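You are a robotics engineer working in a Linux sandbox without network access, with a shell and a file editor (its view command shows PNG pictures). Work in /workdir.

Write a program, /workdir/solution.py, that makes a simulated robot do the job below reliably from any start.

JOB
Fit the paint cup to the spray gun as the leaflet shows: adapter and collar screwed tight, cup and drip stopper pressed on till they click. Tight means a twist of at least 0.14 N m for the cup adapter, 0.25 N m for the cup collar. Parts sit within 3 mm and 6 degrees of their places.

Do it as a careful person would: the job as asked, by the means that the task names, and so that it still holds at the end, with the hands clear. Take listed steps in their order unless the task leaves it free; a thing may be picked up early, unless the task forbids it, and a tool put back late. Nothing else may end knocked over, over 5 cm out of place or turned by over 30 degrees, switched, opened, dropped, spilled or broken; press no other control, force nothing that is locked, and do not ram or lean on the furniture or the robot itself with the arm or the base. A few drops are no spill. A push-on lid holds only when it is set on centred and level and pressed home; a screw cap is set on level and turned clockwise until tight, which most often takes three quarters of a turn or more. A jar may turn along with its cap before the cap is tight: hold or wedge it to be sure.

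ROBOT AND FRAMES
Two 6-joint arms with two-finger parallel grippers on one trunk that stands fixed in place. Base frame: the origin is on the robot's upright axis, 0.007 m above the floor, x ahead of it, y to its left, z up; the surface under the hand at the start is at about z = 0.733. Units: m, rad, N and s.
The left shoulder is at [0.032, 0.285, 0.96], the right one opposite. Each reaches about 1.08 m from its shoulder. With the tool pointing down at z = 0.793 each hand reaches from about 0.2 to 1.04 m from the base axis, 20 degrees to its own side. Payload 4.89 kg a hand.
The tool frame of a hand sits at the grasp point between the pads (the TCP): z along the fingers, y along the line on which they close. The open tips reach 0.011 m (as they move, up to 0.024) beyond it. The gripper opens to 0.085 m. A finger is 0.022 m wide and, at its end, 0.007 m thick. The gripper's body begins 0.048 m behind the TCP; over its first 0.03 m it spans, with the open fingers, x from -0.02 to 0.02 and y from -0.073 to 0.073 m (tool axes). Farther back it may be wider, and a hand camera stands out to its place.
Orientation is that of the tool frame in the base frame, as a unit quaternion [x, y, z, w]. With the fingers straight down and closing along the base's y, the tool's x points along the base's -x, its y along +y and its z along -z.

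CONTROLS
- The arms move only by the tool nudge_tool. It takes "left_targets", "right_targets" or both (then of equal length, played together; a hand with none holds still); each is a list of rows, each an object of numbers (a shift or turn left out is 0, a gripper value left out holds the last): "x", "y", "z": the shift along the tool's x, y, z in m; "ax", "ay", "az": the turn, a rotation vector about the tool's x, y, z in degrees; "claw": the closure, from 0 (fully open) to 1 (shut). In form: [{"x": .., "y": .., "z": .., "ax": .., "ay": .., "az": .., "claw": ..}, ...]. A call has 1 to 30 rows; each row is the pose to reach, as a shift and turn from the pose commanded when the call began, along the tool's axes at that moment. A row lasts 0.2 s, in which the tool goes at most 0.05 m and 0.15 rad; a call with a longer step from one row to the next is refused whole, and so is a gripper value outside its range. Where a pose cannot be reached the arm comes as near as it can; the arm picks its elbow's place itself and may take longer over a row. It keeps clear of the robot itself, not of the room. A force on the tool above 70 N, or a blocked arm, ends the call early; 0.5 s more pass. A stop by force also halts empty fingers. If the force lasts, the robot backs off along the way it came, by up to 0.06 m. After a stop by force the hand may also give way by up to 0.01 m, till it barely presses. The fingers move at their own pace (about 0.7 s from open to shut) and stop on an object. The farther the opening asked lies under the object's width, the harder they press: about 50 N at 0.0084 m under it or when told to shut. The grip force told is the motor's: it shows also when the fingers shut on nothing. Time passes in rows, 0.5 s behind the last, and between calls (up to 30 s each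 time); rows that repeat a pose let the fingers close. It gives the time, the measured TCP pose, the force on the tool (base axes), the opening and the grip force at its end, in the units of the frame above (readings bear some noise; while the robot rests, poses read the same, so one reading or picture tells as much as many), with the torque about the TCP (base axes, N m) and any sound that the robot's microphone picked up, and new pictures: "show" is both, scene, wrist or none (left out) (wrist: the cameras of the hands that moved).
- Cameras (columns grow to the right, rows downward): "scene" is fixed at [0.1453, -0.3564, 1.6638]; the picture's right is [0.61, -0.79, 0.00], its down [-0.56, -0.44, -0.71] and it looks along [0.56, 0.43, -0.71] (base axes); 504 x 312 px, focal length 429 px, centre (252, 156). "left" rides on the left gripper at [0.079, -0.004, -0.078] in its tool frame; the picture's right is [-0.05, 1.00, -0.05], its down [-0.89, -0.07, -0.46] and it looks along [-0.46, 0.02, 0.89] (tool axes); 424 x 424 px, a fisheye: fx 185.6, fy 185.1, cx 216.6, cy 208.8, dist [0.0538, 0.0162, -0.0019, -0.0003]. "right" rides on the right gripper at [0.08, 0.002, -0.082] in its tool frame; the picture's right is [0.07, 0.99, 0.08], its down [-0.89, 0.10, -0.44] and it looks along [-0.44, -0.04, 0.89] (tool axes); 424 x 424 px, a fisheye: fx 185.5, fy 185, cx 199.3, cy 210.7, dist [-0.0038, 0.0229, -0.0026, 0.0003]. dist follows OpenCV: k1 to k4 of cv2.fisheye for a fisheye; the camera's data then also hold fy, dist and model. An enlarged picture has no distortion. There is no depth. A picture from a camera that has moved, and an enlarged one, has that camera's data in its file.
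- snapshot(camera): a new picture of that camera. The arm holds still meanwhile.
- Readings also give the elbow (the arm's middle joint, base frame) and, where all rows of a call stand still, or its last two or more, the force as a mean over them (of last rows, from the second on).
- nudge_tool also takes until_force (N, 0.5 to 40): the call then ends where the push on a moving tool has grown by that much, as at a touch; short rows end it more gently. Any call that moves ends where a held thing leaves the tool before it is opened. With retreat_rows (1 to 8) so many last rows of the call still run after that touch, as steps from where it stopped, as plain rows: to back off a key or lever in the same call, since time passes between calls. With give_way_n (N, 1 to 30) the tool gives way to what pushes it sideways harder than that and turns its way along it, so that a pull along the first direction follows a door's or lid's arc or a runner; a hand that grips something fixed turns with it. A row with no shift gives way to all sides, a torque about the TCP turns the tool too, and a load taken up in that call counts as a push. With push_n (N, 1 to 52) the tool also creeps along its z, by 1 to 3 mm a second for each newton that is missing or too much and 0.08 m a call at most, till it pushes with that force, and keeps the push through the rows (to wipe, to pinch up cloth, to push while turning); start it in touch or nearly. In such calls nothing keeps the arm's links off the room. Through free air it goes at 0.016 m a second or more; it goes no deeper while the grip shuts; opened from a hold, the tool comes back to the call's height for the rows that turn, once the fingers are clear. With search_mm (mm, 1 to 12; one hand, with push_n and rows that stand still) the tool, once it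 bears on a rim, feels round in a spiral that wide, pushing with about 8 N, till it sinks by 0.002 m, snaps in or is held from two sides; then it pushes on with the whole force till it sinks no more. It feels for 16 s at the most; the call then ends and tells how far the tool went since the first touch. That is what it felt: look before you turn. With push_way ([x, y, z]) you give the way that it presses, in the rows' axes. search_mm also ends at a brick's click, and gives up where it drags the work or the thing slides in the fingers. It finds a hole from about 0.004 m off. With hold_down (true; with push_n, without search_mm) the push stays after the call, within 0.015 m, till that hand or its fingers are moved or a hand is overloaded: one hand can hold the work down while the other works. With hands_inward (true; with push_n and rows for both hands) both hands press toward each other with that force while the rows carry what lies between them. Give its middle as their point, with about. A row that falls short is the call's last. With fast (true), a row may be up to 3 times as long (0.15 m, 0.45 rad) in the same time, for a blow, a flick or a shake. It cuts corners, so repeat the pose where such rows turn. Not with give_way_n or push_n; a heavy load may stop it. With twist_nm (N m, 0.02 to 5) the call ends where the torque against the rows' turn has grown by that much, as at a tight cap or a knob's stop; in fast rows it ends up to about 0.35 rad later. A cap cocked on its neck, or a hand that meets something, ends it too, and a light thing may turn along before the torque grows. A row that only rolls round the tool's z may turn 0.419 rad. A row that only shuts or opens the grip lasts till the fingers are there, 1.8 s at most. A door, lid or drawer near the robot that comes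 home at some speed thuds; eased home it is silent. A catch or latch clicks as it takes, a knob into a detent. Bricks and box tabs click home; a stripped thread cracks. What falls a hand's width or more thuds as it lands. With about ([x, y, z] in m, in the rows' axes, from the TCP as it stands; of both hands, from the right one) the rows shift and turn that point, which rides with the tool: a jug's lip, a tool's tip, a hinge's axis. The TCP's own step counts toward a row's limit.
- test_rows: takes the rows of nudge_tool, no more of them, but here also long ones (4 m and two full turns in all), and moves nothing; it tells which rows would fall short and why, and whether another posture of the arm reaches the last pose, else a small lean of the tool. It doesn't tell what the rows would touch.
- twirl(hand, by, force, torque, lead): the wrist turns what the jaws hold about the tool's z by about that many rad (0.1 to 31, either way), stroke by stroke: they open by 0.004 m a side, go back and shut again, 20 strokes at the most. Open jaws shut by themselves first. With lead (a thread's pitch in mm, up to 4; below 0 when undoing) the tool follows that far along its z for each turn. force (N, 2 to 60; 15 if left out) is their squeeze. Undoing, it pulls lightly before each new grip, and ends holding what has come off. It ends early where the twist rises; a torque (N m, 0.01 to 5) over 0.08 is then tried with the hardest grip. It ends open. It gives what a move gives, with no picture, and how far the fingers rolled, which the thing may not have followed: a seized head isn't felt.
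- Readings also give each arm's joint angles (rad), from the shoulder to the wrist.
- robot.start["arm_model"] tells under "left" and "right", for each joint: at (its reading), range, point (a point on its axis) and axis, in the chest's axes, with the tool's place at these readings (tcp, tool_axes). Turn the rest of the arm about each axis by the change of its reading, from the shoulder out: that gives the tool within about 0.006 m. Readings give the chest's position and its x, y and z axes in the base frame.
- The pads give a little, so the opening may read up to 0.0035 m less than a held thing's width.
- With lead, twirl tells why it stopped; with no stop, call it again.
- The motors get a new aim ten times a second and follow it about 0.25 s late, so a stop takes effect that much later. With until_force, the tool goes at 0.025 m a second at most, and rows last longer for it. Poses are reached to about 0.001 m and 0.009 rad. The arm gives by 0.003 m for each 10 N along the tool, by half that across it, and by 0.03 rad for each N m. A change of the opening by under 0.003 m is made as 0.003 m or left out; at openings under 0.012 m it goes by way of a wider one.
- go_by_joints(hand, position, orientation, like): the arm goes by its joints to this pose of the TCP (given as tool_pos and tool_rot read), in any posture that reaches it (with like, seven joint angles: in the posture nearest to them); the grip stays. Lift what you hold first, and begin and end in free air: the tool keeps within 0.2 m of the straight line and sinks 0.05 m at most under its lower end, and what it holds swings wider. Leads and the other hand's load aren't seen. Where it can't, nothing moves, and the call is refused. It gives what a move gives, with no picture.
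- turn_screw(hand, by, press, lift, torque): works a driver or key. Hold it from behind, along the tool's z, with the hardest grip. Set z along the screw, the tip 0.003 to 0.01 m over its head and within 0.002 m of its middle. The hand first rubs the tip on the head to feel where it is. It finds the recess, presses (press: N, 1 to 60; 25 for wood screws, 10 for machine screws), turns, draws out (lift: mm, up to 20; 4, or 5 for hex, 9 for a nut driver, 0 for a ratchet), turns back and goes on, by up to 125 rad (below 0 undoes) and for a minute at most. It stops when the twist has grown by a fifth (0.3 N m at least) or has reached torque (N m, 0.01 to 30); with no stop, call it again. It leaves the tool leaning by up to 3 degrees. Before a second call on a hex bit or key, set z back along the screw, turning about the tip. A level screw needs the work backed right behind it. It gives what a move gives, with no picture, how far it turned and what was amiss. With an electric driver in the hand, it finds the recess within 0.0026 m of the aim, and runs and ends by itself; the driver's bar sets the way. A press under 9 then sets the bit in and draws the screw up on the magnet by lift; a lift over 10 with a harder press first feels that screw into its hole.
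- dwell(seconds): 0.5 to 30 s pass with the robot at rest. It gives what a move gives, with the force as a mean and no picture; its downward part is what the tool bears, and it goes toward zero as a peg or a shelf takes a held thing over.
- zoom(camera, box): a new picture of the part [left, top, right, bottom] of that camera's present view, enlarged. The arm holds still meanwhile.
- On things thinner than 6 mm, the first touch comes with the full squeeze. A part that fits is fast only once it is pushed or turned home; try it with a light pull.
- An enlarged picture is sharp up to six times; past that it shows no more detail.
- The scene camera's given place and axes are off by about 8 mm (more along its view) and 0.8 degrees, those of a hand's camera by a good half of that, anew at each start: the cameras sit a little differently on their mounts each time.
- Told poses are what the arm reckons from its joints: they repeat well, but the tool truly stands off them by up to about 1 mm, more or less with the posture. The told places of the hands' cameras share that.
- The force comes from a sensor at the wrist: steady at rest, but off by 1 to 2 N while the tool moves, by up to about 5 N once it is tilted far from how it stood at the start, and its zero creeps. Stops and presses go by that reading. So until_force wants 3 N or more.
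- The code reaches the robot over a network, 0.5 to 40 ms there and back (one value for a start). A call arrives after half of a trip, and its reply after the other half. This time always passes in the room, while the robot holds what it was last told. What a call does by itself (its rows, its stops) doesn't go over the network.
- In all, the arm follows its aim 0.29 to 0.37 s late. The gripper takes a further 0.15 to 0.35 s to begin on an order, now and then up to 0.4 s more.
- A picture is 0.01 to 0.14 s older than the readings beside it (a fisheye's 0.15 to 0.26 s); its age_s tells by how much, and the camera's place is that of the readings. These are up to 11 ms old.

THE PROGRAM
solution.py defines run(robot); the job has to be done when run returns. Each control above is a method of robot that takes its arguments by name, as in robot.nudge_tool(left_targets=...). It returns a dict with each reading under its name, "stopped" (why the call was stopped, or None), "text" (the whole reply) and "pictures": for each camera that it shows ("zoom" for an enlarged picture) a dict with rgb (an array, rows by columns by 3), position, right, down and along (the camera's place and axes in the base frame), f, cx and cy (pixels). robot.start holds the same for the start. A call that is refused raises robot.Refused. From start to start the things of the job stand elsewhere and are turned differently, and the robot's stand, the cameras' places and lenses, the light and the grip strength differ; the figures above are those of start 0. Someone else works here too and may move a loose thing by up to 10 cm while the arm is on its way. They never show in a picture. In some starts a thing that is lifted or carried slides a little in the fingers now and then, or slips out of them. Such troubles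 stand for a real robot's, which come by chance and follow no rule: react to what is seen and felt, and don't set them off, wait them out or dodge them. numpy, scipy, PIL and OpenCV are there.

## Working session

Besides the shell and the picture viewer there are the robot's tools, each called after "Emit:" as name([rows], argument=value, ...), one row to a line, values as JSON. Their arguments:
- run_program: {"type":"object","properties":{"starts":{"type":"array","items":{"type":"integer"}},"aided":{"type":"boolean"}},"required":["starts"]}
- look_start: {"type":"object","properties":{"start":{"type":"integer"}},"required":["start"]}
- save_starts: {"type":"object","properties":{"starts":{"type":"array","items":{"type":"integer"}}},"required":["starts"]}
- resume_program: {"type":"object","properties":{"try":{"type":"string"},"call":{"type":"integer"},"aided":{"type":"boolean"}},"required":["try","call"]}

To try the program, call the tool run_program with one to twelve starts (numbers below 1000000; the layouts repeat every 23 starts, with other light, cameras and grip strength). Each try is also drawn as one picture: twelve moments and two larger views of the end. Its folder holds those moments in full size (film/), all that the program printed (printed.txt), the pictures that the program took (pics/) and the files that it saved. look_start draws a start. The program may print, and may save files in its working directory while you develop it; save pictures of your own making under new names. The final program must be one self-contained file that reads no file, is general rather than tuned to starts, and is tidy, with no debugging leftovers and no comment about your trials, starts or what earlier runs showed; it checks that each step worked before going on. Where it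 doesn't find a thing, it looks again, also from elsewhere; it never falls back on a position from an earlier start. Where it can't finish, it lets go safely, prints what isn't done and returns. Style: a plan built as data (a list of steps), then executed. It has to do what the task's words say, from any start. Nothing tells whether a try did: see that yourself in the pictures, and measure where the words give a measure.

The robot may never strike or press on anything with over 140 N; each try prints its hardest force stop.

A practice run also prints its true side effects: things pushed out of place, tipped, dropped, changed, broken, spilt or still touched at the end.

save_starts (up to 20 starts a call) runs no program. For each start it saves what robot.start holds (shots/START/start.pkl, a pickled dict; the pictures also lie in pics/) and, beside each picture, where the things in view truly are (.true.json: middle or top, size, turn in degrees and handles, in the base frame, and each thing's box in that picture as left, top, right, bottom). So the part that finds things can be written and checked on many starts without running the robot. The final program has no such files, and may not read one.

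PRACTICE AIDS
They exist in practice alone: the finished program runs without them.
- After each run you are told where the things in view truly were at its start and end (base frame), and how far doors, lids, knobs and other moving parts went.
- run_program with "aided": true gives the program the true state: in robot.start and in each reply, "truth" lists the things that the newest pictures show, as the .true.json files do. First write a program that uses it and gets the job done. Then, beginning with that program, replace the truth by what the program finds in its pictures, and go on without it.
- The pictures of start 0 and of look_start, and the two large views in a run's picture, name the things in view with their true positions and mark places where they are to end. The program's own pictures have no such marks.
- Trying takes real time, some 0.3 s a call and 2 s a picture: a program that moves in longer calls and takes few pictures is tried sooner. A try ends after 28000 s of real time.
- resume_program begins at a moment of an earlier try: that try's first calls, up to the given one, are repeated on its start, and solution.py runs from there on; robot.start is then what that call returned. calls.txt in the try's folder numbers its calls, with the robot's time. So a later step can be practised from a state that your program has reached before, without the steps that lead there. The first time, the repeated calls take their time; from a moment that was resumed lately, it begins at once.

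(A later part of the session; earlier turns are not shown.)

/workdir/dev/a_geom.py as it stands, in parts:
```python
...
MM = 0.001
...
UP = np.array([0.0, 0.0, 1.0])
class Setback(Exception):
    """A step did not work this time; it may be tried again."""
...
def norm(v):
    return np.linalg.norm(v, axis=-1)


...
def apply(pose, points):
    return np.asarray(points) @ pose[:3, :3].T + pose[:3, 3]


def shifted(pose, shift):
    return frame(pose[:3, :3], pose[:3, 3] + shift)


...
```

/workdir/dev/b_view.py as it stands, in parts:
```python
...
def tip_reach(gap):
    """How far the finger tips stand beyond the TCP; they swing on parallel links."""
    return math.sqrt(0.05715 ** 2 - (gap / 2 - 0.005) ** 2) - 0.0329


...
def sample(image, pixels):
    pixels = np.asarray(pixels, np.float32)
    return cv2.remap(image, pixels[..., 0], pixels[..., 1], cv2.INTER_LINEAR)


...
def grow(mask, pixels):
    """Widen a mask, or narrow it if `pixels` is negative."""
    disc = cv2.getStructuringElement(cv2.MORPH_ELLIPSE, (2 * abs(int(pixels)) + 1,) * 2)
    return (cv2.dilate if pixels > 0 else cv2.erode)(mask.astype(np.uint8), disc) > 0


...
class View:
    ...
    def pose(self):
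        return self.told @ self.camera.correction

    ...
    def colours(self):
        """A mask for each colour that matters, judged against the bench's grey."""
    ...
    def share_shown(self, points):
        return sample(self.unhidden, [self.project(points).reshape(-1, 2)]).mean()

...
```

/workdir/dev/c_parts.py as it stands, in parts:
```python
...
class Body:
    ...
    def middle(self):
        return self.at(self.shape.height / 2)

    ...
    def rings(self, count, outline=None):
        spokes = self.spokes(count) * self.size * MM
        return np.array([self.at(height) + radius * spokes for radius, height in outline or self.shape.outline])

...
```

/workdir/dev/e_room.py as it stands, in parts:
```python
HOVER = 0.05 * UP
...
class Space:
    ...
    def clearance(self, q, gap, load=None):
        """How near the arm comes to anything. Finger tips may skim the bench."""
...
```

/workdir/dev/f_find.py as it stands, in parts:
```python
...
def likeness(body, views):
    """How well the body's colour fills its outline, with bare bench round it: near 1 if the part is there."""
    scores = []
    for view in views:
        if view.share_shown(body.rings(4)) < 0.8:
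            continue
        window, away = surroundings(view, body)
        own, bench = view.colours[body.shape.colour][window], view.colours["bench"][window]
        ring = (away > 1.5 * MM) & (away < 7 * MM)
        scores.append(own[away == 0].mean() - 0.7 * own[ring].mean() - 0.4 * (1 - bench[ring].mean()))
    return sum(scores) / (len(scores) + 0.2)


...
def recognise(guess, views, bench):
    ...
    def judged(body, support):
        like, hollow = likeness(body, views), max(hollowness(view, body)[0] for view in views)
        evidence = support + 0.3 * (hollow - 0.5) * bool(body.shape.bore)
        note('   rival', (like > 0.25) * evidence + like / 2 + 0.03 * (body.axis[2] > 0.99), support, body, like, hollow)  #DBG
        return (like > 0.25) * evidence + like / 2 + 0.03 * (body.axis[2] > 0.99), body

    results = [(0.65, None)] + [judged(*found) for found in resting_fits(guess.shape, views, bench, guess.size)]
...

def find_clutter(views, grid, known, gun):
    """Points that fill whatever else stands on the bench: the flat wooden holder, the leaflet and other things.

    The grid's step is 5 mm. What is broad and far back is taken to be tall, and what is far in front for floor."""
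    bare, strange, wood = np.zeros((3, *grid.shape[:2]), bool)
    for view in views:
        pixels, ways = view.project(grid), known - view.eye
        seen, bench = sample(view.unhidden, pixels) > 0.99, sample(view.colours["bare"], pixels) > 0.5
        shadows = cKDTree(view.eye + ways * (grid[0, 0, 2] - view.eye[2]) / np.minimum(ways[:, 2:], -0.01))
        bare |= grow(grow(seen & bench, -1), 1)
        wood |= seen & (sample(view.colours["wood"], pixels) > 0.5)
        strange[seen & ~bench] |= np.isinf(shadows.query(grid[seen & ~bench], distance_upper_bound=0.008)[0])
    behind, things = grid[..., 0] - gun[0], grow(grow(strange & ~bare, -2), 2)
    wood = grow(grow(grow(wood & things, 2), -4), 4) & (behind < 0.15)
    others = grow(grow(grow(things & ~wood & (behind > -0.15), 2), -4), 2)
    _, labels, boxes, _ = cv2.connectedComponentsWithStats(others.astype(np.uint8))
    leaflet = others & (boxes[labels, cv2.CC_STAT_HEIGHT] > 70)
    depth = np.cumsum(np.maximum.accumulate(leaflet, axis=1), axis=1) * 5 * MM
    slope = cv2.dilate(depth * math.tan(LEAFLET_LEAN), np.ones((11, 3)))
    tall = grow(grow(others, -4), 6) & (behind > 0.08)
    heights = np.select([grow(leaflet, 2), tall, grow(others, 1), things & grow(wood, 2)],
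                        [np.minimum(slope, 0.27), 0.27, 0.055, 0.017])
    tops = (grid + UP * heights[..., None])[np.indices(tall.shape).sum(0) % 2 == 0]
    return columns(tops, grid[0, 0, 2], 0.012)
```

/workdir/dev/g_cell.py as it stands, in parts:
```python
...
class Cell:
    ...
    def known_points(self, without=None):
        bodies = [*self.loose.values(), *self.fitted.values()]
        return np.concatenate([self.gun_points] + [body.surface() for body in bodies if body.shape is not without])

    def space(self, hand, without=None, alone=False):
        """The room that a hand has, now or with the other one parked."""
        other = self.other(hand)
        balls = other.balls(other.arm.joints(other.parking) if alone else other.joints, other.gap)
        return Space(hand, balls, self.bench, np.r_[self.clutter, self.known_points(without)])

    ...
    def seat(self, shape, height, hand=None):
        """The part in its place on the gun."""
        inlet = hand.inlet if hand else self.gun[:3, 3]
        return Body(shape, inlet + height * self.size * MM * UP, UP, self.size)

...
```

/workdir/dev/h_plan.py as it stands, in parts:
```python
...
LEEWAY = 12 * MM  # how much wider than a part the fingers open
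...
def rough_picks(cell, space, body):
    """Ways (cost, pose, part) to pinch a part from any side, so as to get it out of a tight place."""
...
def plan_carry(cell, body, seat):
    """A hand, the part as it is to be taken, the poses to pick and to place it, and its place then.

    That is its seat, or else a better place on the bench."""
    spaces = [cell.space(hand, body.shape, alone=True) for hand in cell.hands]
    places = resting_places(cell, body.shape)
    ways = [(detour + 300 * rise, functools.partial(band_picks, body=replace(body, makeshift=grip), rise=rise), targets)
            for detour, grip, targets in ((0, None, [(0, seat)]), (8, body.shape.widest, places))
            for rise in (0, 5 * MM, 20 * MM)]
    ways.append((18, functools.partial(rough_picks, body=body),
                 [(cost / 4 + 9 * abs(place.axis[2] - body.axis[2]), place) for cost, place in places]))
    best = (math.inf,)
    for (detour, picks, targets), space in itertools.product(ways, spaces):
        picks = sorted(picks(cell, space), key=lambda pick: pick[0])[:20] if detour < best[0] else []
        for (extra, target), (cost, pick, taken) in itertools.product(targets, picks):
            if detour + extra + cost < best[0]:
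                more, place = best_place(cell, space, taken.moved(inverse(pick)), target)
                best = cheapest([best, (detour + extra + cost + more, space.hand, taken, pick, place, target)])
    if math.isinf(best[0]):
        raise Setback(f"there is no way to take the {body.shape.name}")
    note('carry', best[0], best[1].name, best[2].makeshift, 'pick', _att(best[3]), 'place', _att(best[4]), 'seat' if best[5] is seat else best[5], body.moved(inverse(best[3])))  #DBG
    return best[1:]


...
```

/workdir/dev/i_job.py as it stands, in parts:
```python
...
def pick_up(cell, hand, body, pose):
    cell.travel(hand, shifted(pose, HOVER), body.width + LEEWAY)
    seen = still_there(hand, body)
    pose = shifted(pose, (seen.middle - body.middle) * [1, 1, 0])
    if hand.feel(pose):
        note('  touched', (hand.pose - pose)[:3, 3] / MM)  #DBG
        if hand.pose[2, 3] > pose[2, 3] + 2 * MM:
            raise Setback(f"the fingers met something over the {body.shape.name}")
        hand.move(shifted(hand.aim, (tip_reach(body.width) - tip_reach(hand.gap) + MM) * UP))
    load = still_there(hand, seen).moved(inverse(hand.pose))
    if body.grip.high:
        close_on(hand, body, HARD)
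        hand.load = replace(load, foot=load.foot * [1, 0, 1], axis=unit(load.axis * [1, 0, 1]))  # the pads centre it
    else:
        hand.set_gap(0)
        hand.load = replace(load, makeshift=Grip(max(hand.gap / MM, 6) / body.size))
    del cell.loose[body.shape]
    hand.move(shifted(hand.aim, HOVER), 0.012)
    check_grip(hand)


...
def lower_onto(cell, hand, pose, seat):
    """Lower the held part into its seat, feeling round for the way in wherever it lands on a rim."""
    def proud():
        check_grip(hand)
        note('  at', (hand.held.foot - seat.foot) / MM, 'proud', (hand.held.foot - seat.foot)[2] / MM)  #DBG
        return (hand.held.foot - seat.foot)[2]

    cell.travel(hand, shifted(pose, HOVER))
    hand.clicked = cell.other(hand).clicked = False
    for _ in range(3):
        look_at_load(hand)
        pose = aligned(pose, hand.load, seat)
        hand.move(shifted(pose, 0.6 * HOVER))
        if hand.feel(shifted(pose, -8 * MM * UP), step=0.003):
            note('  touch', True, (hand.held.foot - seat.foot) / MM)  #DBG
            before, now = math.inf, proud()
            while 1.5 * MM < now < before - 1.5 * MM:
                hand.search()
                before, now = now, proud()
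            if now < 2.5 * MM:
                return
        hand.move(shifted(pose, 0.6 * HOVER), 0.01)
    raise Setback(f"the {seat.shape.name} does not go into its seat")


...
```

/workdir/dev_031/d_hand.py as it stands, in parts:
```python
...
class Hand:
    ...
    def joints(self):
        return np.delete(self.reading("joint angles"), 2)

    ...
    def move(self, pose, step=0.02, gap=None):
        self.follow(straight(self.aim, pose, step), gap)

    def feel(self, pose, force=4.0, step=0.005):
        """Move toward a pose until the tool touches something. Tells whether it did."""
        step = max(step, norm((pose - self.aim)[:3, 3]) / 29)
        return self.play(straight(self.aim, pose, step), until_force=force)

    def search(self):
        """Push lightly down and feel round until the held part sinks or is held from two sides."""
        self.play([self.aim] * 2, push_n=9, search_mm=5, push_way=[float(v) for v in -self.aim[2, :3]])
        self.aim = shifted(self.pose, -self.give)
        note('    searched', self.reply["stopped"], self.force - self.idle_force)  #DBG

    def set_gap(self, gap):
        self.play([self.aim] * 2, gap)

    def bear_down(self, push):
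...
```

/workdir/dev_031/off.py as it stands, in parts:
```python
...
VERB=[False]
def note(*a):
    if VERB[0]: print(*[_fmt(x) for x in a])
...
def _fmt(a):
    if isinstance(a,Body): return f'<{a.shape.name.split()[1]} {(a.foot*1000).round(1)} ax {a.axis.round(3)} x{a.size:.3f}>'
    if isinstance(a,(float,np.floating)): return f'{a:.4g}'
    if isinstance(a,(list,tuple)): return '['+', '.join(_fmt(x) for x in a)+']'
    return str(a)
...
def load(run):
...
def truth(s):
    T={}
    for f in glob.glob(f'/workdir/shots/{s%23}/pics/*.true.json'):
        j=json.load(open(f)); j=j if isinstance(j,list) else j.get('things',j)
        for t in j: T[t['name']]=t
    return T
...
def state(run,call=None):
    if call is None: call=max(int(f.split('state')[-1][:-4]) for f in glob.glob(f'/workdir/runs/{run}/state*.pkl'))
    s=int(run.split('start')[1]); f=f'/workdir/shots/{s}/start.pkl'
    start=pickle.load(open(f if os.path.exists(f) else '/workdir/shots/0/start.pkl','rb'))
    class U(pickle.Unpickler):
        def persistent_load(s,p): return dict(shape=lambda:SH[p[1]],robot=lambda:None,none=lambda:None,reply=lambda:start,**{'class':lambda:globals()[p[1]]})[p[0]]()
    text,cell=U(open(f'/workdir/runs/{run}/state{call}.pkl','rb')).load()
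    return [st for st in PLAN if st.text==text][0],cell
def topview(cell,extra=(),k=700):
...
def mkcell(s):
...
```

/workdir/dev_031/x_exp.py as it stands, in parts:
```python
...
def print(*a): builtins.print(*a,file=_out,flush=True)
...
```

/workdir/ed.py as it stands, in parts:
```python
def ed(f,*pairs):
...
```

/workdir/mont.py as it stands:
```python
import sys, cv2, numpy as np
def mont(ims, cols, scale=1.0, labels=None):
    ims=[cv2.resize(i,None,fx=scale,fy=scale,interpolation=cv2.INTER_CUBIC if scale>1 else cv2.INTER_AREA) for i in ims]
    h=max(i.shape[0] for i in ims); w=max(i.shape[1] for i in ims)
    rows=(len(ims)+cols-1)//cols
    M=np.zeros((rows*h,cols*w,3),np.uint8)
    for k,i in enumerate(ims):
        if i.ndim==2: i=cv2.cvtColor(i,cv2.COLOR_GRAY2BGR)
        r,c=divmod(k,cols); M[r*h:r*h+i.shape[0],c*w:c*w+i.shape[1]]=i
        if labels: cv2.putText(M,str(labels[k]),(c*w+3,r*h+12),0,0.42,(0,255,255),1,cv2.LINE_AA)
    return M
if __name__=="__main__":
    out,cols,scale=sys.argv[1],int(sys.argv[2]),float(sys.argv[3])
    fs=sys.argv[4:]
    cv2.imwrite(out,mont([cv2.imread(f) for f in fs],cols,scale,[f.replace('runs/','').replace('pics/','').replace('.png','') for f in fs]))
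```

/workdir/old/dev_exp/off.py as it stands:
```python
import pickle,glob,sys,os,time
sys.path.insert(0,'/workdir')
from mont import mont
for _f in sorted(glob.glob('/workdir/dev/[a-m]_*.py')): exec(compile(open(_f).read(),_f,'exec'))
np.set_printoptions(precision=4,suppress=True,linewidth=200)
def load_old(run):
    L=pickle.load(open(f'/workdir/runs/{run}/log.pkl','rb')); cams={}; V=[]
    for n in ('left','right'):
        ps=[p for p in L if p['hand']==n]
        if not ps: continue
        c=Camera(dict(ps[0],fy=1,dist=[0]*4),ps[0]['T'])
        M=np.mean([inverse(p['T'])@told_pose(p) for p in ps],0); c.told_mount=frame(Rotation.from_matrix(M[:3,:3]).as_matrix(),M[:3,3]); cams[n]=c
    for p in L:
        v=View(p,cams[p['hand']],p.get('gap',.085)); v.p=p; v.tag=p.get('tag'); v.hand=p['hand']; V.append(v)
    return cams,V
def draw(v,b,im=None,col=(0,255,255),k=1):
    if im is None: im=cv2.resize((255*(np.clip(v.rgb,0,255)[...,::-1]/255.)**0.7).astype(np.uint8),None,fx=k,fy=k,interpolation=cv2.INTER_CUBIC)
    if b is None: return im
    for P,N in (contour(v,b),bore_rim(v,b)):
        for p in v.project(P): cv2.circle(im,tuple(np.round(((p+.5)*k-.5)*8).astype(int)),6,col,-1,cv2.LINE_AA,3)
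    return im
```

View /workdir/tmp/a.png

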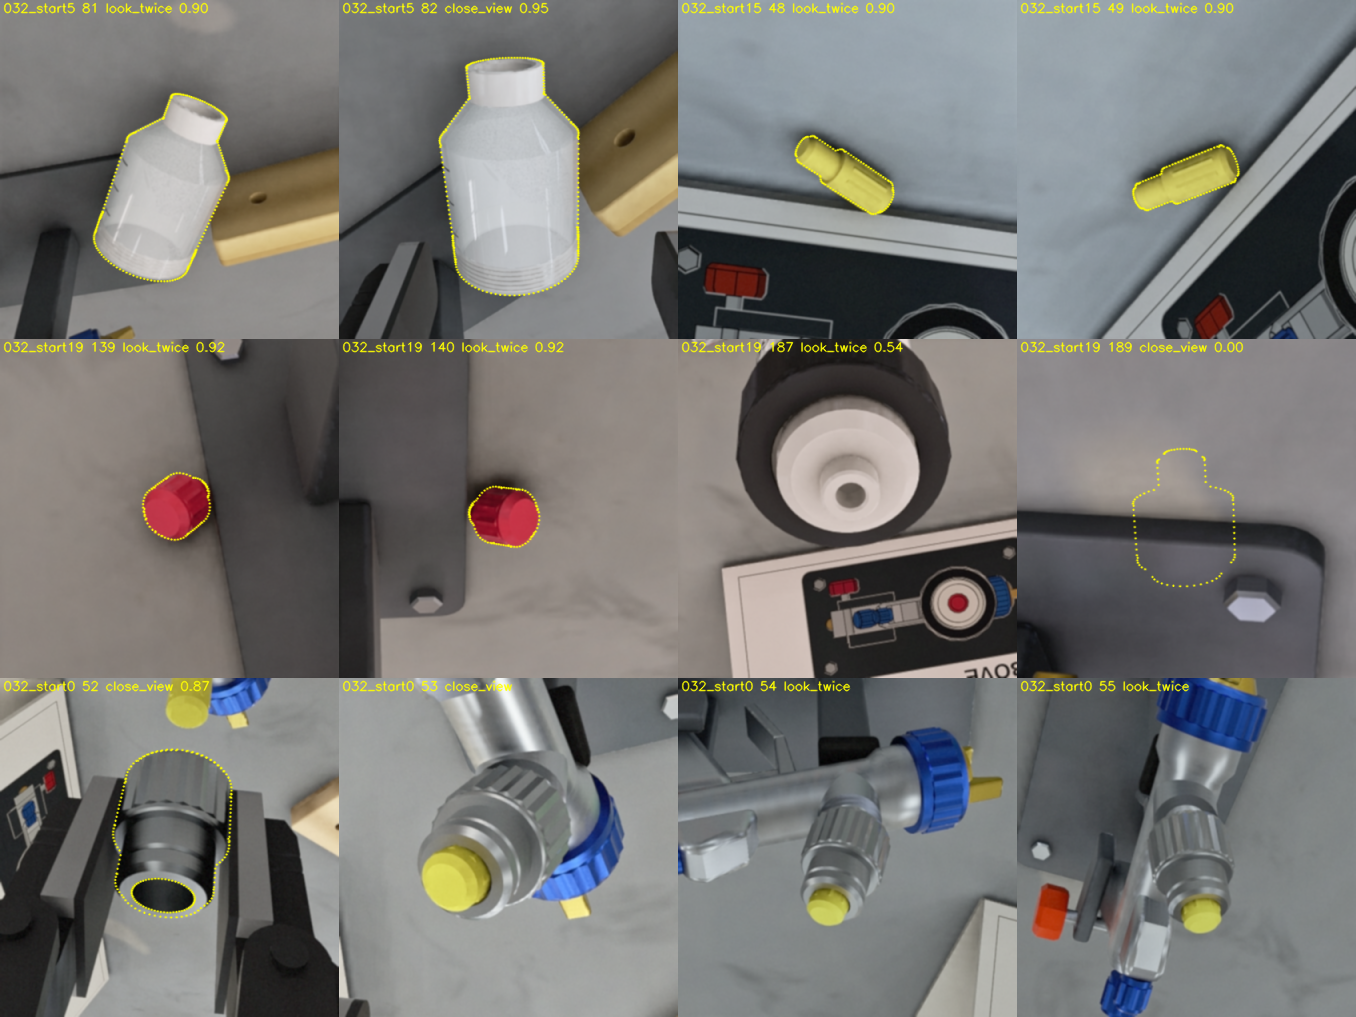

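```bash
cd /workdir && python - <<'E'
exec(open('dev/off.py').read())
cams,V,F=load('032_start0')
for v in V[46:66]:
    print(v.number,v.tag,[(n.split()[1],np.round(np.array(t['centre'])*1000),t['tilt']) for n,t in (v.truth or {}).items() if n in('inlet strainer','cup adapter')])
import re
for d in sorted(glob.glob('runs/03[0-2]_start*')):
    L=open(d+'/log.txt').read().split('STEP ')
    o=[]
    for b in L:
        if b.startswith(('set the adapter','set the collar')) and 'proud' in b:
            p=re.findall(r'proud (\S+)',b); t=re.findall(r'seat .*\(true \[(.*)\] tilt (\d+)',b)
            o.append(f"{b[8:11]} {p[0]}>{p[-1]} z{t[-1][0].split()[-1]} t{t[-1][1]}" if t else f"{b[8:11]} {p[0]}>{p[-1]}")
    print(d[5:],' | '.join(o))
E
sed -n 102,110p runs/032_start0/calls.txt | cut -c1-260
```

```text
46 close_view [('strainer', array([853.,  38., 917.]), 0), ('adapter', array([ 804., -157.,  746.]), 0)]
47 close_view [('strainer', array([853.,  37., 867.]), 0), ('adapter', array([ 804., -157.,  746.]), 0)]
48 look_twice [('strainer', array([853.,  37., 867.]), 0), ('adapter', array([ 804., -157.,  746.]), 0)]
49 look_twice [('strainer', array([853.,  37., 867.]), 0), ('adapter', array([ 804., -157.,  746.]), 0)]
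50 close_view [('strainer', array([853.,  37., 867.]), 0), ('adapter', array([ 804., -157.,  746.]), 0)]
51 close_view [('strainer', array([853.,  37., 867.]), 0), ('adapter', array([ 804., -157.,  746.]), 0)]
52 close_view [('strainer', array([853.,  37., 867.]), 0), ('adapter', array([852.,  38., 919.]), 0)]
53 close_view [('strainer', array([856.,  34., 874.]), 24), ('adapter', array([856.,  34., 870.]), 20)]
54 look_twice [('strainer', array([856.,  34., 874.]), 24), ('adapter', array([856.,  34., 870.]), 20)]
55 look_twice [('strainer', array([856.,  34., 874.]), 24), ('adapter', array([856.,  34., 870.]), 20)]
56 look_twice [('strainer', array([856.,  34., 874.]), 24), ('adapter', array([856.,  34., 870.]), 20)]
57 look_twice [('strainer', array([856.,  34., 874.]), 24), ('adapter', array([856.,  34., 870.]), 20)]
58 close_view [('strainer', array([853.,  37., 867.]), 0), ('adapter', array([853.,  37., 865.]), 0)]
59 look_twice [('strainer', array([853.,  37., 867.]), 0), ('adapter', array([853.,  37., 865.]), 0)]
60 look_twice [('strainer', array([853.,  37., 867.]), 0), ('adapter', array([853.,  37., 865.]), 0)]
61 close_view [('strainer', array([853.,  37., 867.]), 0), ('adapter', array([853.,  37., 865.]), 0)]
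62 close_view [('strainer', array([853.,  37., 867.]), 0), ('adapter', array([853.,  37., 865.]), 0)]
63 look_twice [('strainer', array([853.,  37., 867.]), 0), ('adapter', array([853.,  37., 865.]), 0)]
64 look_twice [('strainer', array([853.,  37., 867.]), 0), ('adapter', array([853.,  37., 865.]), 0)]
65 look_twice [('strainer', array([853.,  37., 867.]), 0), ('adapter', array([853.,  37., 865.]), 0)]
030_start10 
030_start11 ada -1.11>-1.11 z-1.1 t0
030_start12 
030_start13 ada -1.057>-1.057 z-1. t0 | col -2.547>-2.547 z-1.8 t0
030_start15 
030_start16 
030_start17 ada -0.7971>-0.7971 z-0.5 t0
030_start18 
030_start19 
030_start2 ada 30.79>5.566 z-124.5 t90 | ada -0.07331>-0.07331 z-0.5 t0
030_start7 ada -0.5099>-0.5099 z-0.4 t0
030_start9 ada 0.2536>0.2536 z0.3 t0
031_start10 ada 4.897>-0.692 | col -0.3713>-0.3713 z-221.1 t0
031_start11 ada -0.3376>-0.3376 z-0.5 t0
031_start12 ada -1.121>-1.121 z-1.6 t0
031_start13 ada -0.775>-0.775 z-0.6 t0 | col -1.592>-1.592 z-1.5 t0
031_start14 ada -0.0595>-0.0595 z-1.1 t0 | col -1.658>-1.658 z-1.5 t0
031_start15 ada -0.4089>-0.4089 z-0.8 t0
031_start16 ada -1.495>-1.495 z-0.5 t0 | col 13.8>13.3 z-209.7 t180 | col 23.59>14.19 z-209.7 t180 | col 25.32>14 z-209.7 t180 | col 24.45>14.25 z-209.7 t180 | col 14.51>0.2732 z2.1 t0
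031_start17 ada 0.8212>0.8212 z0.1 t0 | col 14.26>-1.255 z-0.5 t0
031_start18 ada 0.2686>0.2686 z0.4 t0 | col 0.228>0.228 z1.3 t0
031_start19 ada -1.257>-1.257 z-132.5 t0
031_start2 ada -0.05026>-0.05026 z-0.6 t0
031_start7 ada 23.97>-3.483 z0. t0
032_start0 ada 5.531>1.228 z1.8 t20 | col 4.846>1.847 z2.3 t0
032_start1 ada 0.01285>0.01285 z0.8 t0 | col -1.884>-1.884 z-0.6 t0
032_start11 ada 0.7605>0.7605 z-0.5 t0 | col 11.56>-1.457 z-1.5 t0
032_start12 ada -0.8285>-0.8285 z-1.1 t0 | col 14.74>-1.262 z-1.4 t0
032_start15 
032_start19 ada -1.466>-1.466 z-132.9 t0 | col 12.02>-2.369
032_start3 ada 0.2996>0.2996 z0.8 t0 | col 2.361>-0.1265 z0.7 t0
032_start4 ada -0.9491>-0.9491 z-1.6 t0 | col -0.7892>-0.7892 z-1.4 t0
032_start5 ada 11.51>-0.2764 z1.1 t0
032_start6 ada 0.4696>0.4696 z-0.5 t0 | col 0.05691>0.05691 z0.4 t0
032_start8 ada 0.1379>0.1379 z1. t0 | col 12.56>-2.537 z-0.1 t0
032_start9 ada 0.2231>0.2231 z0.4 t0
102 170.2 s nudge_tool
103 171.2 s nudge_tool
104 172.7 s nudge_tool
105 174.5 s nudge_tool
106 175.5 s nudge_tool
107 175.5 s zoom
108 182.4 s nudge_tool
109 183.5 s nudge_tool
110 189.4 s nudge_tool
```

```bash
cd /workdir && python - <<'E'
import glob,re
for d in sorted(glob.glob('runs/03[12]_start*')):
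    L=open(d+'/log.txt').read().split('\n'); step=''
    for i,l in enumerate(L):
        if 'STEP' in l: step=l.split()[6]
        if 'searched' in l and not any('searched' in x for x in L[i+1:i+5]):
            t=[x for x in L[i+1:i+4] if 'trimmed' in x]
            print(d[5:],step,l.split()[1],l.split('): ')[-1][:24],l[l.rfind('['):],L[i+1].split()[-1],(t[0].split()[1],t[0].split('trimmed')[1].split(']')[0]) if t else L[i+2].split()[1:4])
E
```

```text
031_start10 strainer c124  230.8 c124 v59     sear [ 0.16 -0.35  7.06] 0.2143 ('c131', ' [ 2.7408  3.0575 -0.5086')
031_start10 adapter c148 it sank and bears again, [-2.3  -0.84  6.39] -0.692 ('c152', ' [-0.769  -0.2252  3.1751')
031_start10 cup c277  525.9 c277 v78     sear [-1.02  0.49  7.28] 0.7204 ('c284', ' [ 1.1414 -0.5413 -0.9368')
031_start11 cup c231 it sank and bears again, [-0.64  0.29  6.31] 0.8719 ('c235', ' [-0.4192  0.2087  1.6679')
031_start14 strainer c104  188.0 c104 v52     sear [-0.24  0.68  6.41] 0.03822 ['c109', 'v53', 'perch']
031_start14 cup c248 it sank and bears again, [ 2.73 -0.02  5.77] -1.494 ('c253', ' [ 0.9459 -0.2086  1.6953')
031_start14 sieve c279 it sank and bears again, [2.46 0.04 5.87] -4.41 ('c283', ' [ 0.7738 -0.0988  1.9283')
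031_start14 drip c502  969.7 c502 v130     sea [0.04 0.72 7.19] -1.358 ['c509', 'v131', 'perch']
031_start15 cup c382 it sank and bears again, [0.27 0.29 7.11] 1.145 ('c386', ' [-0.1919  0.3087  3.0399')
031_start16 cup c322 it sank and bears again, [-1.24 -0.32  4.7 ] 0.6225 ['c326', 'v90', 'perch']
031_start16 lid c418  735.0 c418 v118     sea [-0.43  0.69  7.25] -1.929 ('c423', ' [ 0.4471  1.9047 -0.8955')
031_start16 collar c508  928.5 c508 v150     sea [-1.15 -0.22  7.11] 13.91 ('c510', ' [ 4.3855 -0.8986 -1.4024')
031_start16 collar c515 it sank and bears again, [-0.39  0.92  7.88] 13.4 ('c517', ' [0.6855 0.7014 2.8976')
031_start16 collar c522  983.9 c522 v152     sea [-0.47 -0.24  7.8 ] 13.3 ('c524', ' [ 3.4855 -2.3986 -0.5024')
031_start16 collar c579 it sank and bears again, [0.93 1.99 8.42] 14.39 ('c581', ' [0.6412 1.0873 2.7939')
031_start16 collar c586 it sank and bears again, [0.79 2.08 8.2 ] 14.4 ('c588', ' [-0.4589  0.4873  3.1939')
031_start16 collar c593 1158.8 c593 v176     sea [-0.21 -0.14  7.99] 14.19 ('c595', ' [ 1.5412 -1.3127 -1.2061')
031_start16 collar c619 1229.2 c619 v182     sea [-1.   -0.77  8.21] 13.91 ('c621', ' [ 3.5117 -1.2796 -0.5848')
031_start16 collar c627 1256.9 c627 v183     sea [-0.91 -0.33  8.17] 13.9 ('c629', ' [ 2.8117 -0.4796 -0.7848')
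031_start16 collar c634 1284.2 c634 v184     sea [-1.04  0.06  8.16] 14 ('c636', ' [ 2.5116 -0.3796 -1.3848')
031_start16 collar c660 1359.1 c660 v190     sea [-0.34 -0.52  7.53] 14.44 ('c662', ' [ 4.0935 -1.1362 -1.057 ')
031_start16 collar c667 it sank and bears again, [-1.46 -1.71  8.15] 14.45 ('c669', ' [-0.3065 -0.1361  3.443 ')
031_start16 collar c673 it sank and bears again, [ 0.63 -0.35  7.31] 14.25 ('c675', ' [-0.3065  0.6638  3.643 ')
031_start16 collar c782 it sank and bears again, [1.59 0.54 4.53] 0.2732 ('c786', ' [0.0477 0.0162 1.6077')
031_start17 collar c478  872.3 c478 v125     sea [0.04 0.44 7.57] -1.255 ('c484', ' [ 0.9612  1.2612 -1.9387')
031_start18 cup c303 it sank and bears again, [-0.72  0.1   6.73] 0.7754 ('c307', ' [-0.0216  0.203   1.7057')
031_start2 cup c399 it sank and bears again, [-0.82 -0.01  7.34] 0.5171 ('c403', ' [0.1754 0.1997 3.0606')
031_start2 sieve c449 it sank and bears again, [-0.63 -0.56  7.55] 0.5083 ('c453', ' [-0.6189 -0.0168  3.1795')
031_start7 adapter c156 it sank and bears again, [ 1.09 -1.97  5.46] -3.483 ('c160', ' [ 0.2327 -0.0591  1.9914')
032_start0 adapter c102 it sank and bears again, [-2.36 -1.57  6.84] 1.228 ('c106', ' [-0.5708 -0.2471  3.0156')
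032_start0 cup c370 it sank and bears again, [ 0.02 -0.44  6.74] 1.053 ('c374', ' [0.0006 0.0868 2.4066')
032_start0 collar c461 it sank and bears again, [2.19 1.61 8.47] 1.847 ('c467', ' [0.4017 0.1883 2.9623')
032_start0 drip c626 1126.8 c626 v114     sea [-1.03 -0.26  7.62] 0.109 ('c633', ' [-2.5989  0.4522 -0.6662')
032_start1 lid c498  927.6 c498 v157     sea [-0.41 -0.68  6.91] -2.062 ['c502', 'v158', 'perch']
032_start11 sieve c353 it sank and bears again, [0.87 0.38 7.4 ] -2.196 ('c357', ' [0.6261 0.0114 2.766 ')
032_start11 collar c391  722.0 c391 v114     sea [ 0.14 -0.4   5.93] -1.457 ('c398', ' [ 2.2642  1.32   -1.3103')
032_start12 collar c474 it sank and bears again, [ 0.39 -0.34  6.62] -1.262 ('c478', ' [0.8117 0.1898 2.0958')
032_start19 cup c254 it sank and bears again, [-1.09 -0.75  6.6 ] -0.1216 ('c258', ' [ 0.0673 -0.4225  2.294 ')
032_start19 collar c325  612.6 c325 v86     sear [0.57 0.04 5.28] -2.369 ('c332', ' [-3.1829  0.9412  0.2752')
032_start3 strainer c87 it sank and bears again, [-1.88 -0.09  7.4 ] -0.3162 ('c91', ' [-0.1564  0.2973  3.366 ')
032_start3 cup c283 it sank and bears again, [-1.04  0.4   7.72] 3.089 ('c285', ' [-0.5572 -0.1115  3.0797')
032_start3 cup c289 it sank and bears again, [0.05 0.27 7.43] 0.6363 ('c293', ' [0.0015 0.0081 3.0687')
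032_start3 sieve c367  712.2 c367 v87     sear [-0.12  0.05  7.49] -1.305 ['c373', 'v88', 'perch']
032_start3 collar c543 1042.6 c543 v163     sea [ 0.88 -0.04  7.44] -0.1265 ('c550', ' [-2.2736  1.6028 -1.2864')
032_start5 strainer c91 it sank and bears again, [-0.8  -0.22  6.63] -4.288 ('c95', ' [ 0.276  -0.2066  2.6967')
032_start5 adapter c117 it sank and bears again, [-0.21  1.66  5.57] -0.2764 ('c121', ' [-0.0063  0.0498  2.1013')
032_start8 lid c456 it sank and bears again, [-1.95 -2.35  6.92] 1.273 ('c460', ' [-0.0585 -0.1705  2.3228')
032_start8 collar c481 it sank and bears again, [0.73 0.75 6.23] -2.537 ('c485', ' [ 0.0219 -0.4775  2.9607')
032_start8 drip c578 it sank and bears again, [ 0.68 -0.06  7.16] -2.099 ('c582', ' [ 0.6204 -0.2018  2.7444')
032_start9 cup c228 it sank and bears again, [0.01 0.68 7.03] 0.5003 ('c232', ' [0.0003 0.1204 2.5327')
```

```bash
cd /workdir && for a in "032_start19 32[3-9] 33[0-2]" "032_start0 62[4-9] 63[0-3]" "031_start16 50[6-9] 510" "032_start11 3(89|9[0-8]) x"; do set -- $a; grep -E " c($2|$3) " runs/$1/log.txt | cut -c1-260; echo; done; sed -n 325,332p runs/032_start19/calls.txt
```

```text
 594.3 c324 v86   touch True [-0.1746 -0.1238 12.0213]
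 594.3 c324 v86   at [-0.1746 -0.1238 12.0213] proud 12.02
 612.6 c325 v86   ! the left tool went since the first touch: [-0.0006, 0.0003, 0.0]
 612.6 c325 v86     searched None [0.57 0.04 5.28]
 612.6 c325 v86   at [ 0.3507  0.1104 -2.3687] proud -2.369
 622.0 c332 v86     trimmed [-3.1829  0.9412  0.2752] [-0.0014  0.0042  0.0002]

1109.4 c625 v114   touch True [-0.3584  0.0343  4.0586]
1109.4 c625 v114   at [-0.3584  0.0343  4.0586] proud 4.059
1126.8 c626 v114   ! the right tool went since the first touch: [-0.0002, 0.0001, -0.0002]
1126.8 c626 v114     searched None [-1.03 -0.26  7.62]
1126.8 c626 v114   at [-0.4513  0.665   0.109 ] proud 0.109
1135.3 c633 v114     trimmed [-2.5989  0.4522 -0.6662] [0.0018 0.0186 0.0032]

 911.2 c507 v150   touch True [-0.0842  0.3613 13.7967]
 911.2 c507 v150   at [-0.0842  0.3613 13.7967] proud 13.8
 928.5 c508 v150   ! the left tool went since the first touch: [0.0034, -0.0023, 0.0004]
 928.5 c508 v150     searched None [-1.15 -0.22  7.11]
 928.5 c508 v150   at [ 3.0302 -2.0027 13.9068] proud 13.91
 930.8 c510 v150     trimmed [ 4.3855 -0.8986 -1.4024] [-0.0086 -0.0031 -0.0003]

 704.0 c390 v114   touch True [ 0.4011  0.0671 11.5556]
 704.0 c390 v114   at [ 0.4011  0.0671 11.5556] proud 11.56
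 722.0 c391 v114   ! the right tool went since the first touch: [0.0008, 0.0004, 0.0001]
 722.0 c391 v114     searched None [ 0.14 -0.4   5.93]
 722.0 c391 v114   at [ 1.0794  0.5558 -1.4567] proud -1.457
 730.2 c398 v114     trimmed [ 2.2642  1.32   -1.3103] [ 0.0042 -0.0015 -0.0005]

325 612.6 s nudge_tool
326 613.7 s nudge_tool
327 614.8 s nudge_tool
328 615.9 s nudge_tool
329 617.0 s nudge_tool
330 619.1 s nudge_tool
331 621.0 s nudge_tool
332 622.0 s nudge_tool
```

```bash
cd /workdir && python - <<'E'
from ed import ed
ed('d_hand.py','''        self.aim = shifted(self.pose, -self.give)
        note('    searched', self.reply["stopped"], self.force - self.idle_force)  #DBG
''','''        note('    searched', self.reply["stopped"], self.force - self.idle_force)  #DBG
        self.reply = self.robot.dwell(seconds=0.5)  # the force now, not its mean over the search
        self.aim = shifted(self.pose, -self.give)
        note('    after', self.force - self.idle_force)  #DBG
''')
ed('i_job.py',('        if hand.feel(shifted(pose, -8 * MM * UP), step=0.003):\n            note(\'  touch\', True','        hand.move(shifted(pose, 0.6 * HOVER), 0.01)'),
'''        deep = shifted(pose, -8 * MM * UP)
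        if hand.feel(deep, step=0.003):
            if proud() > 1.5 * MM:  # it may only have brushed a rim
                hand.feel(deep, step=0.003)
            before, now = math.inf, proud()
            while 1.5 * MM < now < before - 1.5 * MM:
                hand.search()
                before, now = now, proud()
            if now < 2.5 * MM:
                return
''')
E
cat > tmp/why.py <<'E'
exec(open('dev/off.py').read())
import collections
ims=[]
for run,call in (('032_start15',95),('032_start19',506),('032_start5',334)):
    st,cell=state(run,call); b=cell.loose[st.part]; print(run,_fmt(b),cell.gun[:3,3])
    im=topview(cell,k=1600); c=(int((0.7+cell.middle-b.middle[1])*1600),int((1.3-b.middle[0])*1600)); ims.append(cv2.resize(im[c[1]-300:c[1]+300,c[0]-300:c[0]+300],(424,424)))
    for h in cell.hands:
        for name,pts in (('all',np.r_[cell.clutter,cell.known_points(b.shape)]),('clutter',cell.clutter),('known',cell.known_points(b.shape)),('none',np.zeros((1,3)))):
            sp=cell.space(h,b.shape,alone=True); sp.things=cKDTree(pts); cell.random=np.random.default_rng(0)
            P=list(rough_picks(cell,sp,b)); ok=[p for p in P if math.isfinite(p[0])]
            best=max((sp.clearance(q,p[2].width+LEEWAY) for p in P if (q:=h.arm.joints(p[1])) is not None),default=None)
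            print('  ',h.name,name,len(P),len(ok),best)
cv2.imwrite('tmp/a.png',mont(ims,3,1,['']*3))
E
python tmp/why.py
```

```text
032_start15 <strainer [1047.3  155.2  740.4] ax [ 0.197  0.98  -0.002] x0.972> [0.8475 0.1026 0.861 ]
   left all 394 0 -0.002237396567254915
   left clutter 394 0 -0.0011115448235366784
   left known 394 10 0.10435387365666378
   left none 394 14 0.6491138308144373
   right all 394 0 None
   right clutter 394 0 None
   right known 394 0 None
   right none 394 0 None
032_start19 <stopper [903.8  52.6 738.2] ax [0.602 0.58  0.548] x1.073> [0.8512 0.1154 0.8754]
   left all 1676 0 -0.009674571407509235
   left clutter 1676 581 0.5187076745334555
   left known 1676 0 -0.009674571407509235
   left none 1676 581 0.6245427753479805
   right all 1676 0 -0.0087733044707113
   right clutter 1676 242 0.5484191679224789
   right known 1676 0 -0.0087733044707113
   right none 1676 242 0.551771686721714
032_start5 <cup [808.6 -18.7 768.6] ax [ 0.795 -0.587  0.156] x0.982> [ 0.8713 -0.1101  0.875 ]
   left all 2331 946 0.020018041750195784
   left clutter 2331 1467 0.04434593917728473
   left known 2331 1014 0.031090867191455446
   left none 2331 1535 0.5484052637480346
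   right all 2331 946 0.020018041750195757
   right clutter 2331 1617 0.04434593917728473
   right known 2331 988 0.03109086719145537
   right none 2331 1659 0.4922081352385535
```

View /workdir/tmp/a.png

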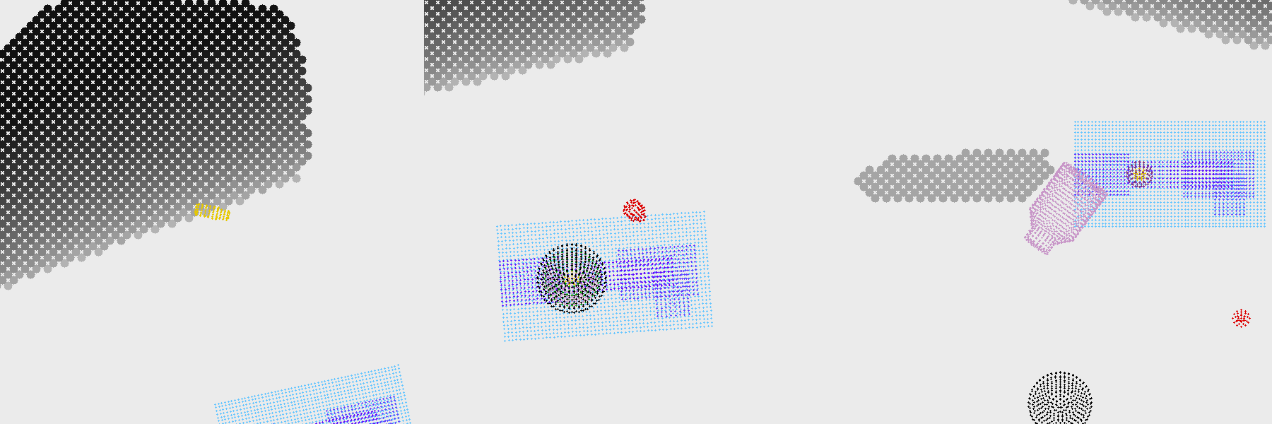

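```bash
cd /workdir && cat > tmp/wood.py <<'E'
exec(open('dev/off.py').read())
src=open('dev/f_find.py').read(); src=src[src.index('def find_clutter'):].replace("    others = grow(","    G['w']=wood&things; G['a']=allwood\n    others = grow(").replace("    for view in views:\n","    allwood=np.ones_like(bare)\n    for view in views:\n").replace("        wood |= seen","        allwood &= ~seen|(sample(view.colours['wood'],pixels)>.5)\n        wood |= seen"); G={}; exec(src)
for s in range(20):
    c=mkcell(s); w=G['w'].astype(np.uint8); t=truth(s).get('cup holder') if s<19 else None
    print(s,w.sum(),(G['a']&G['w']).sum(),cv2.distanceTransform(w,cv2.DIST_L2,5).max().round(1),round(c.size,2),t and (t['size'],t['tilt'],round(t['centre'][2]-c.bench,4)))
E
python tmp/wood.py
```

```text
0 436 334 6.4 1.0 ([0.167, 0.049, 0.016], 0, np.float64(0.0083))
1 423 364 6.4 1.04 None
2 409 355 6.4 1.03 None
3 430 370 7.0 1.01 None
4 406 351 6.4 0.99 ([0.167, 0.049, 0.016], 0, np.float64(0.0082))
5 272 199 5.0 0.98 None
6 511 414 6.6 1.06 None
7 510 433 7.0 1.09 None
8 452 384 6.6 1.04 None
9 403 316 5.8 0.95 None
10 492 414 7.2 1.07 None
11 432 375 6.4 1.03 ([0.174, 0.051, 0.016], 0, np.float64(0.0082))
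12 479 417 7.0 1.06 None
13 415 303 6.0 0.94 ([0.158, 0.047, 0.015], 0, np.float64(0.0073))
14 479 412 7.0 1.05 None
15 389 332 6.0 0.97 ([0.163, 0.048, 0.015], 0, np.float64(0.0079))
16 531 375 6.4 1.01 ([0.171, 0.05, 0.016], 0, np.float64(0.0083))
17 408 360 6.2 1.03 ([0.171, 0.05, 0.016], 0, np.float64(0.0086))
18 460 403 6.6 1.1 ([0.184, 0.054, 0.017], 0, np.float64(0.0091))
19 493 418 7.2 1.07 None
```

```bash
cd /workdir && python - <<'E'
from ed import ed
ed('f_find.py','''        evidence = support + 0.3 * (hollow - 0.5) * bool(body.shape.bore)
        note('   rival', (like > 0.25) * evidence + like / 2 + 0.03 * (body.axis[2] > 0.99), support, body, like, hollow)  #DBG
        return (like > 0.25) * evidence + like / 2 + 0.03 * (body.axis[2] > 0.99), body
''','''        plain = like > 0.25 and all(view.share_shown(body.rings(8)) > 0.5 for view in views)
        edges = support + 0.3 * (hollow - 0.5) * bool(body.shape.bore)
        note('   rival', plain * edges + like / 2 + 0.03 * (body.axis[2] > 0.99), support, body, like, hollow)  #DBG
        return plain * edges + like / 2 + 0.03 * (body.axis[2] > 0.99), body
''',
'''                        [np.minimum(slope, 0.27), 0.27, 0.055, 0.017])''','''                        [np.minimum(slope, 0.27), 0.27, 0.055, 0.017 if wood.sum() > 370 else 0.055])''',
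'''the flat wooden holder, the leaflet and other things.

    The grid's step is 5 mm. What is broad and far back is taken to be tall, and what is far in front for floor."""''',
'''the wooden holder, the leaflet and other things.

    The grid's step is 5 mm. What is broad and far back is taken to be tall, what is far in front for floor,
    and a holder with a small footprint to stand on its edge."""''')
ed('i_job.py','''        if hand.pose[2, 3] > pose[2, 3] + 2 * MM:
''','''        if hand.pose[2, 3] > pose[2, 3] + 2 * MM:
            tips = [(0, side * (hand.gap / 2 + 4 * MM), tip_reach(hand.gap)) for side in (-1, 1)]
            cell.clutter = np.r_[cell.clutter, apply(hand.pose, tips)]
''')
ed('h_plan.py','''    if math.isinf(best[0]):
        raise Setback(f"there is no way to take''','''    if math.isinf(best[0]):  # the map errs on the safe side; right beside the part, go by touch next time
        cell.clutter = cell.clutter[norm(cell.clutter - body.middle) > body.extent + 0.012]
        raise Setback(f"there is no way to take''')
E
sed -i "s/G\['w'\]=wood&things/G['w']=wood/" tmp/wood.py; python tmp/wood.py | cut -d' ' -f1,2 | tr '\n' ','; python - <<'E'
exec(open('/workdir/dev/off.py').read())
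VERB[0]=True
st,cell=state('032_start15',95); b=cell.loose[st.part]
for i in range(2):
    try: plan_carry(cell,b,cell.seat(st.part,st.height))
    except Setback as e: print(e)
E
for s in 8 11; do grep -B6 -A3 'held thing left' runs/032_start$s/log.txt | grep -e route -e PRINT -e there | cut -c1-150; done; grep -B3 -A12 'no way to take' runs/032_start3/log.txt | grep -v rival | cut -c1-200
```

```text
0 615,1 616,2 589,3 587,4 584,5 392,6 700,7 700,8 634,9 573,10 675,11 620,12 662,13 574,14 645,15 537,16 712,17 596,18 632,19 680,there is no way to take the inlet strainer
there is no way to take the inlet strainer
 594.8 c338 v90   there 0.4111 [ 0.028   0.1712 -0.    ] (true [-0.6  0.6 -0.6] tilt 180/180)
 597.7 c340 v91   there 0.3444 [-0.0056  0.0936 -0.    ] (true [-0.6  0.5 -0.5] tilt 180/180)
 602.2 c343 v91    route [[ 63. -13.   7.], [ 63. -12.  12.], [66. -0. 15.], [67. -1.  9.]]
 606.5 c344 v91 PRINT Setback: the left hand did not get there: stopped in row 18 (left hand): the held thing left the tool
 778.5 c429 v125   there 0.9945 [-0.4794 -0.1763  0.    ] (true [-0.1  0.2  0.1] tilt 0/0)
 781.3 c431 v126   there 0.8389 [0.0423 0.1966 0.    ] (true [-0.2  0.   0.1] tilt 0/0)
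 784.6 c433 v126    route [[ 71. -20.   8.], [ 65. -21.  12.], [ 81. -10.  35.], [86. -9. 30.]]
 787.2 c434 v126 PRINT Setback: the right hand did not get there: stopped in row 9 (right hand): the held thing left the tool
 235.7 c130 v58   there 0.6023 [ 0.4982 -0.8746  0.    ] (true [0.1 0.2 0.6] tilt 0/0)
 238.5 c132 v59   there 0.5327 [0.0476 0.3007 0.    ] (true [ 0.1 -0.1  0.5] tilt 0/0)
 242.2 c134 v59 PRINT Setback: the right hand did not get there: stopped in row 6 (right hand): the held thing left the tool
 589.9 c327 v94   there 0.9029 [ 0.1729 -0.1798 -0.    ] (true [-0.5  0.5  0.4] tilt 0/0)
 592.7 c329 v95   there 0.773 [-0.1923  0.264   0.    ] (true [-0.4  0.2  0.4] tilt 0/0)
 596.2 c331 v95    route [[ 63. -21.   9.], [ 62. -21.  12.], [81. -5. 35.], [83. -4. 29.]]
 598.0 c332 v95 PRINT Setback: the right hand did not get there: stopped in row 7 (right hand): the held thing left the tool
 780.1 c409 v100 located <collar [1010.1 -168.4  755.2] ax [ 0.  0. -1.] x1.008> 
 780.1 c409 v100   seat [ 141.5028   14.3593 -207.9726] 180 
 780.1 c409 v100 PRINT Setback: there is no way to take the cup collar
 780.1 c409 v100 STEP set the collar on the cup
 821.2 c436 v116    candidate 0.5641 <collar [1006.8 -167.4  730.7] ax [0. 0. 1.] x1.012> 
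 821.2 c436 v116    candidate 0.3187 <collar [1068.  -319.4  759.3] ax [1. 0. 0.] x1.012> 
 821.2 c436 v116    candidate 0.2465 <collar [1078.7 -398.3  759.3] ax [0.94  0.342 0.   ] x1.012> 
 821.2 c436 v116    candidate 0.7732 <stopper [779.9  45.3 749.8] ax [ 0.  0. -1.] x1.012> 
 821.2 c436 v116 loose <collar [1006.8 -167.4  730.7] ax [0. 0. 1.] x1.012> <stopper [779.9  45.3 749.8] ax [ 0.  0. -1.] x1.012>
 821.2 c436 v116    candidate 0.5641 <collar [1006.8 -167.4  730.7] ax [0. 0. 1.] x1.012> 
 821.2 c436 v116    candidate 0.3297 <collar [1068.  -319.4  759.3] ax [1. 0. 0.] x1.012> 
 821.2 c436 v116    candidate 0.283 <collar [1078.7 -398.3  759.3] ax [0.94  0.342 0.   ] x1.012> 
```

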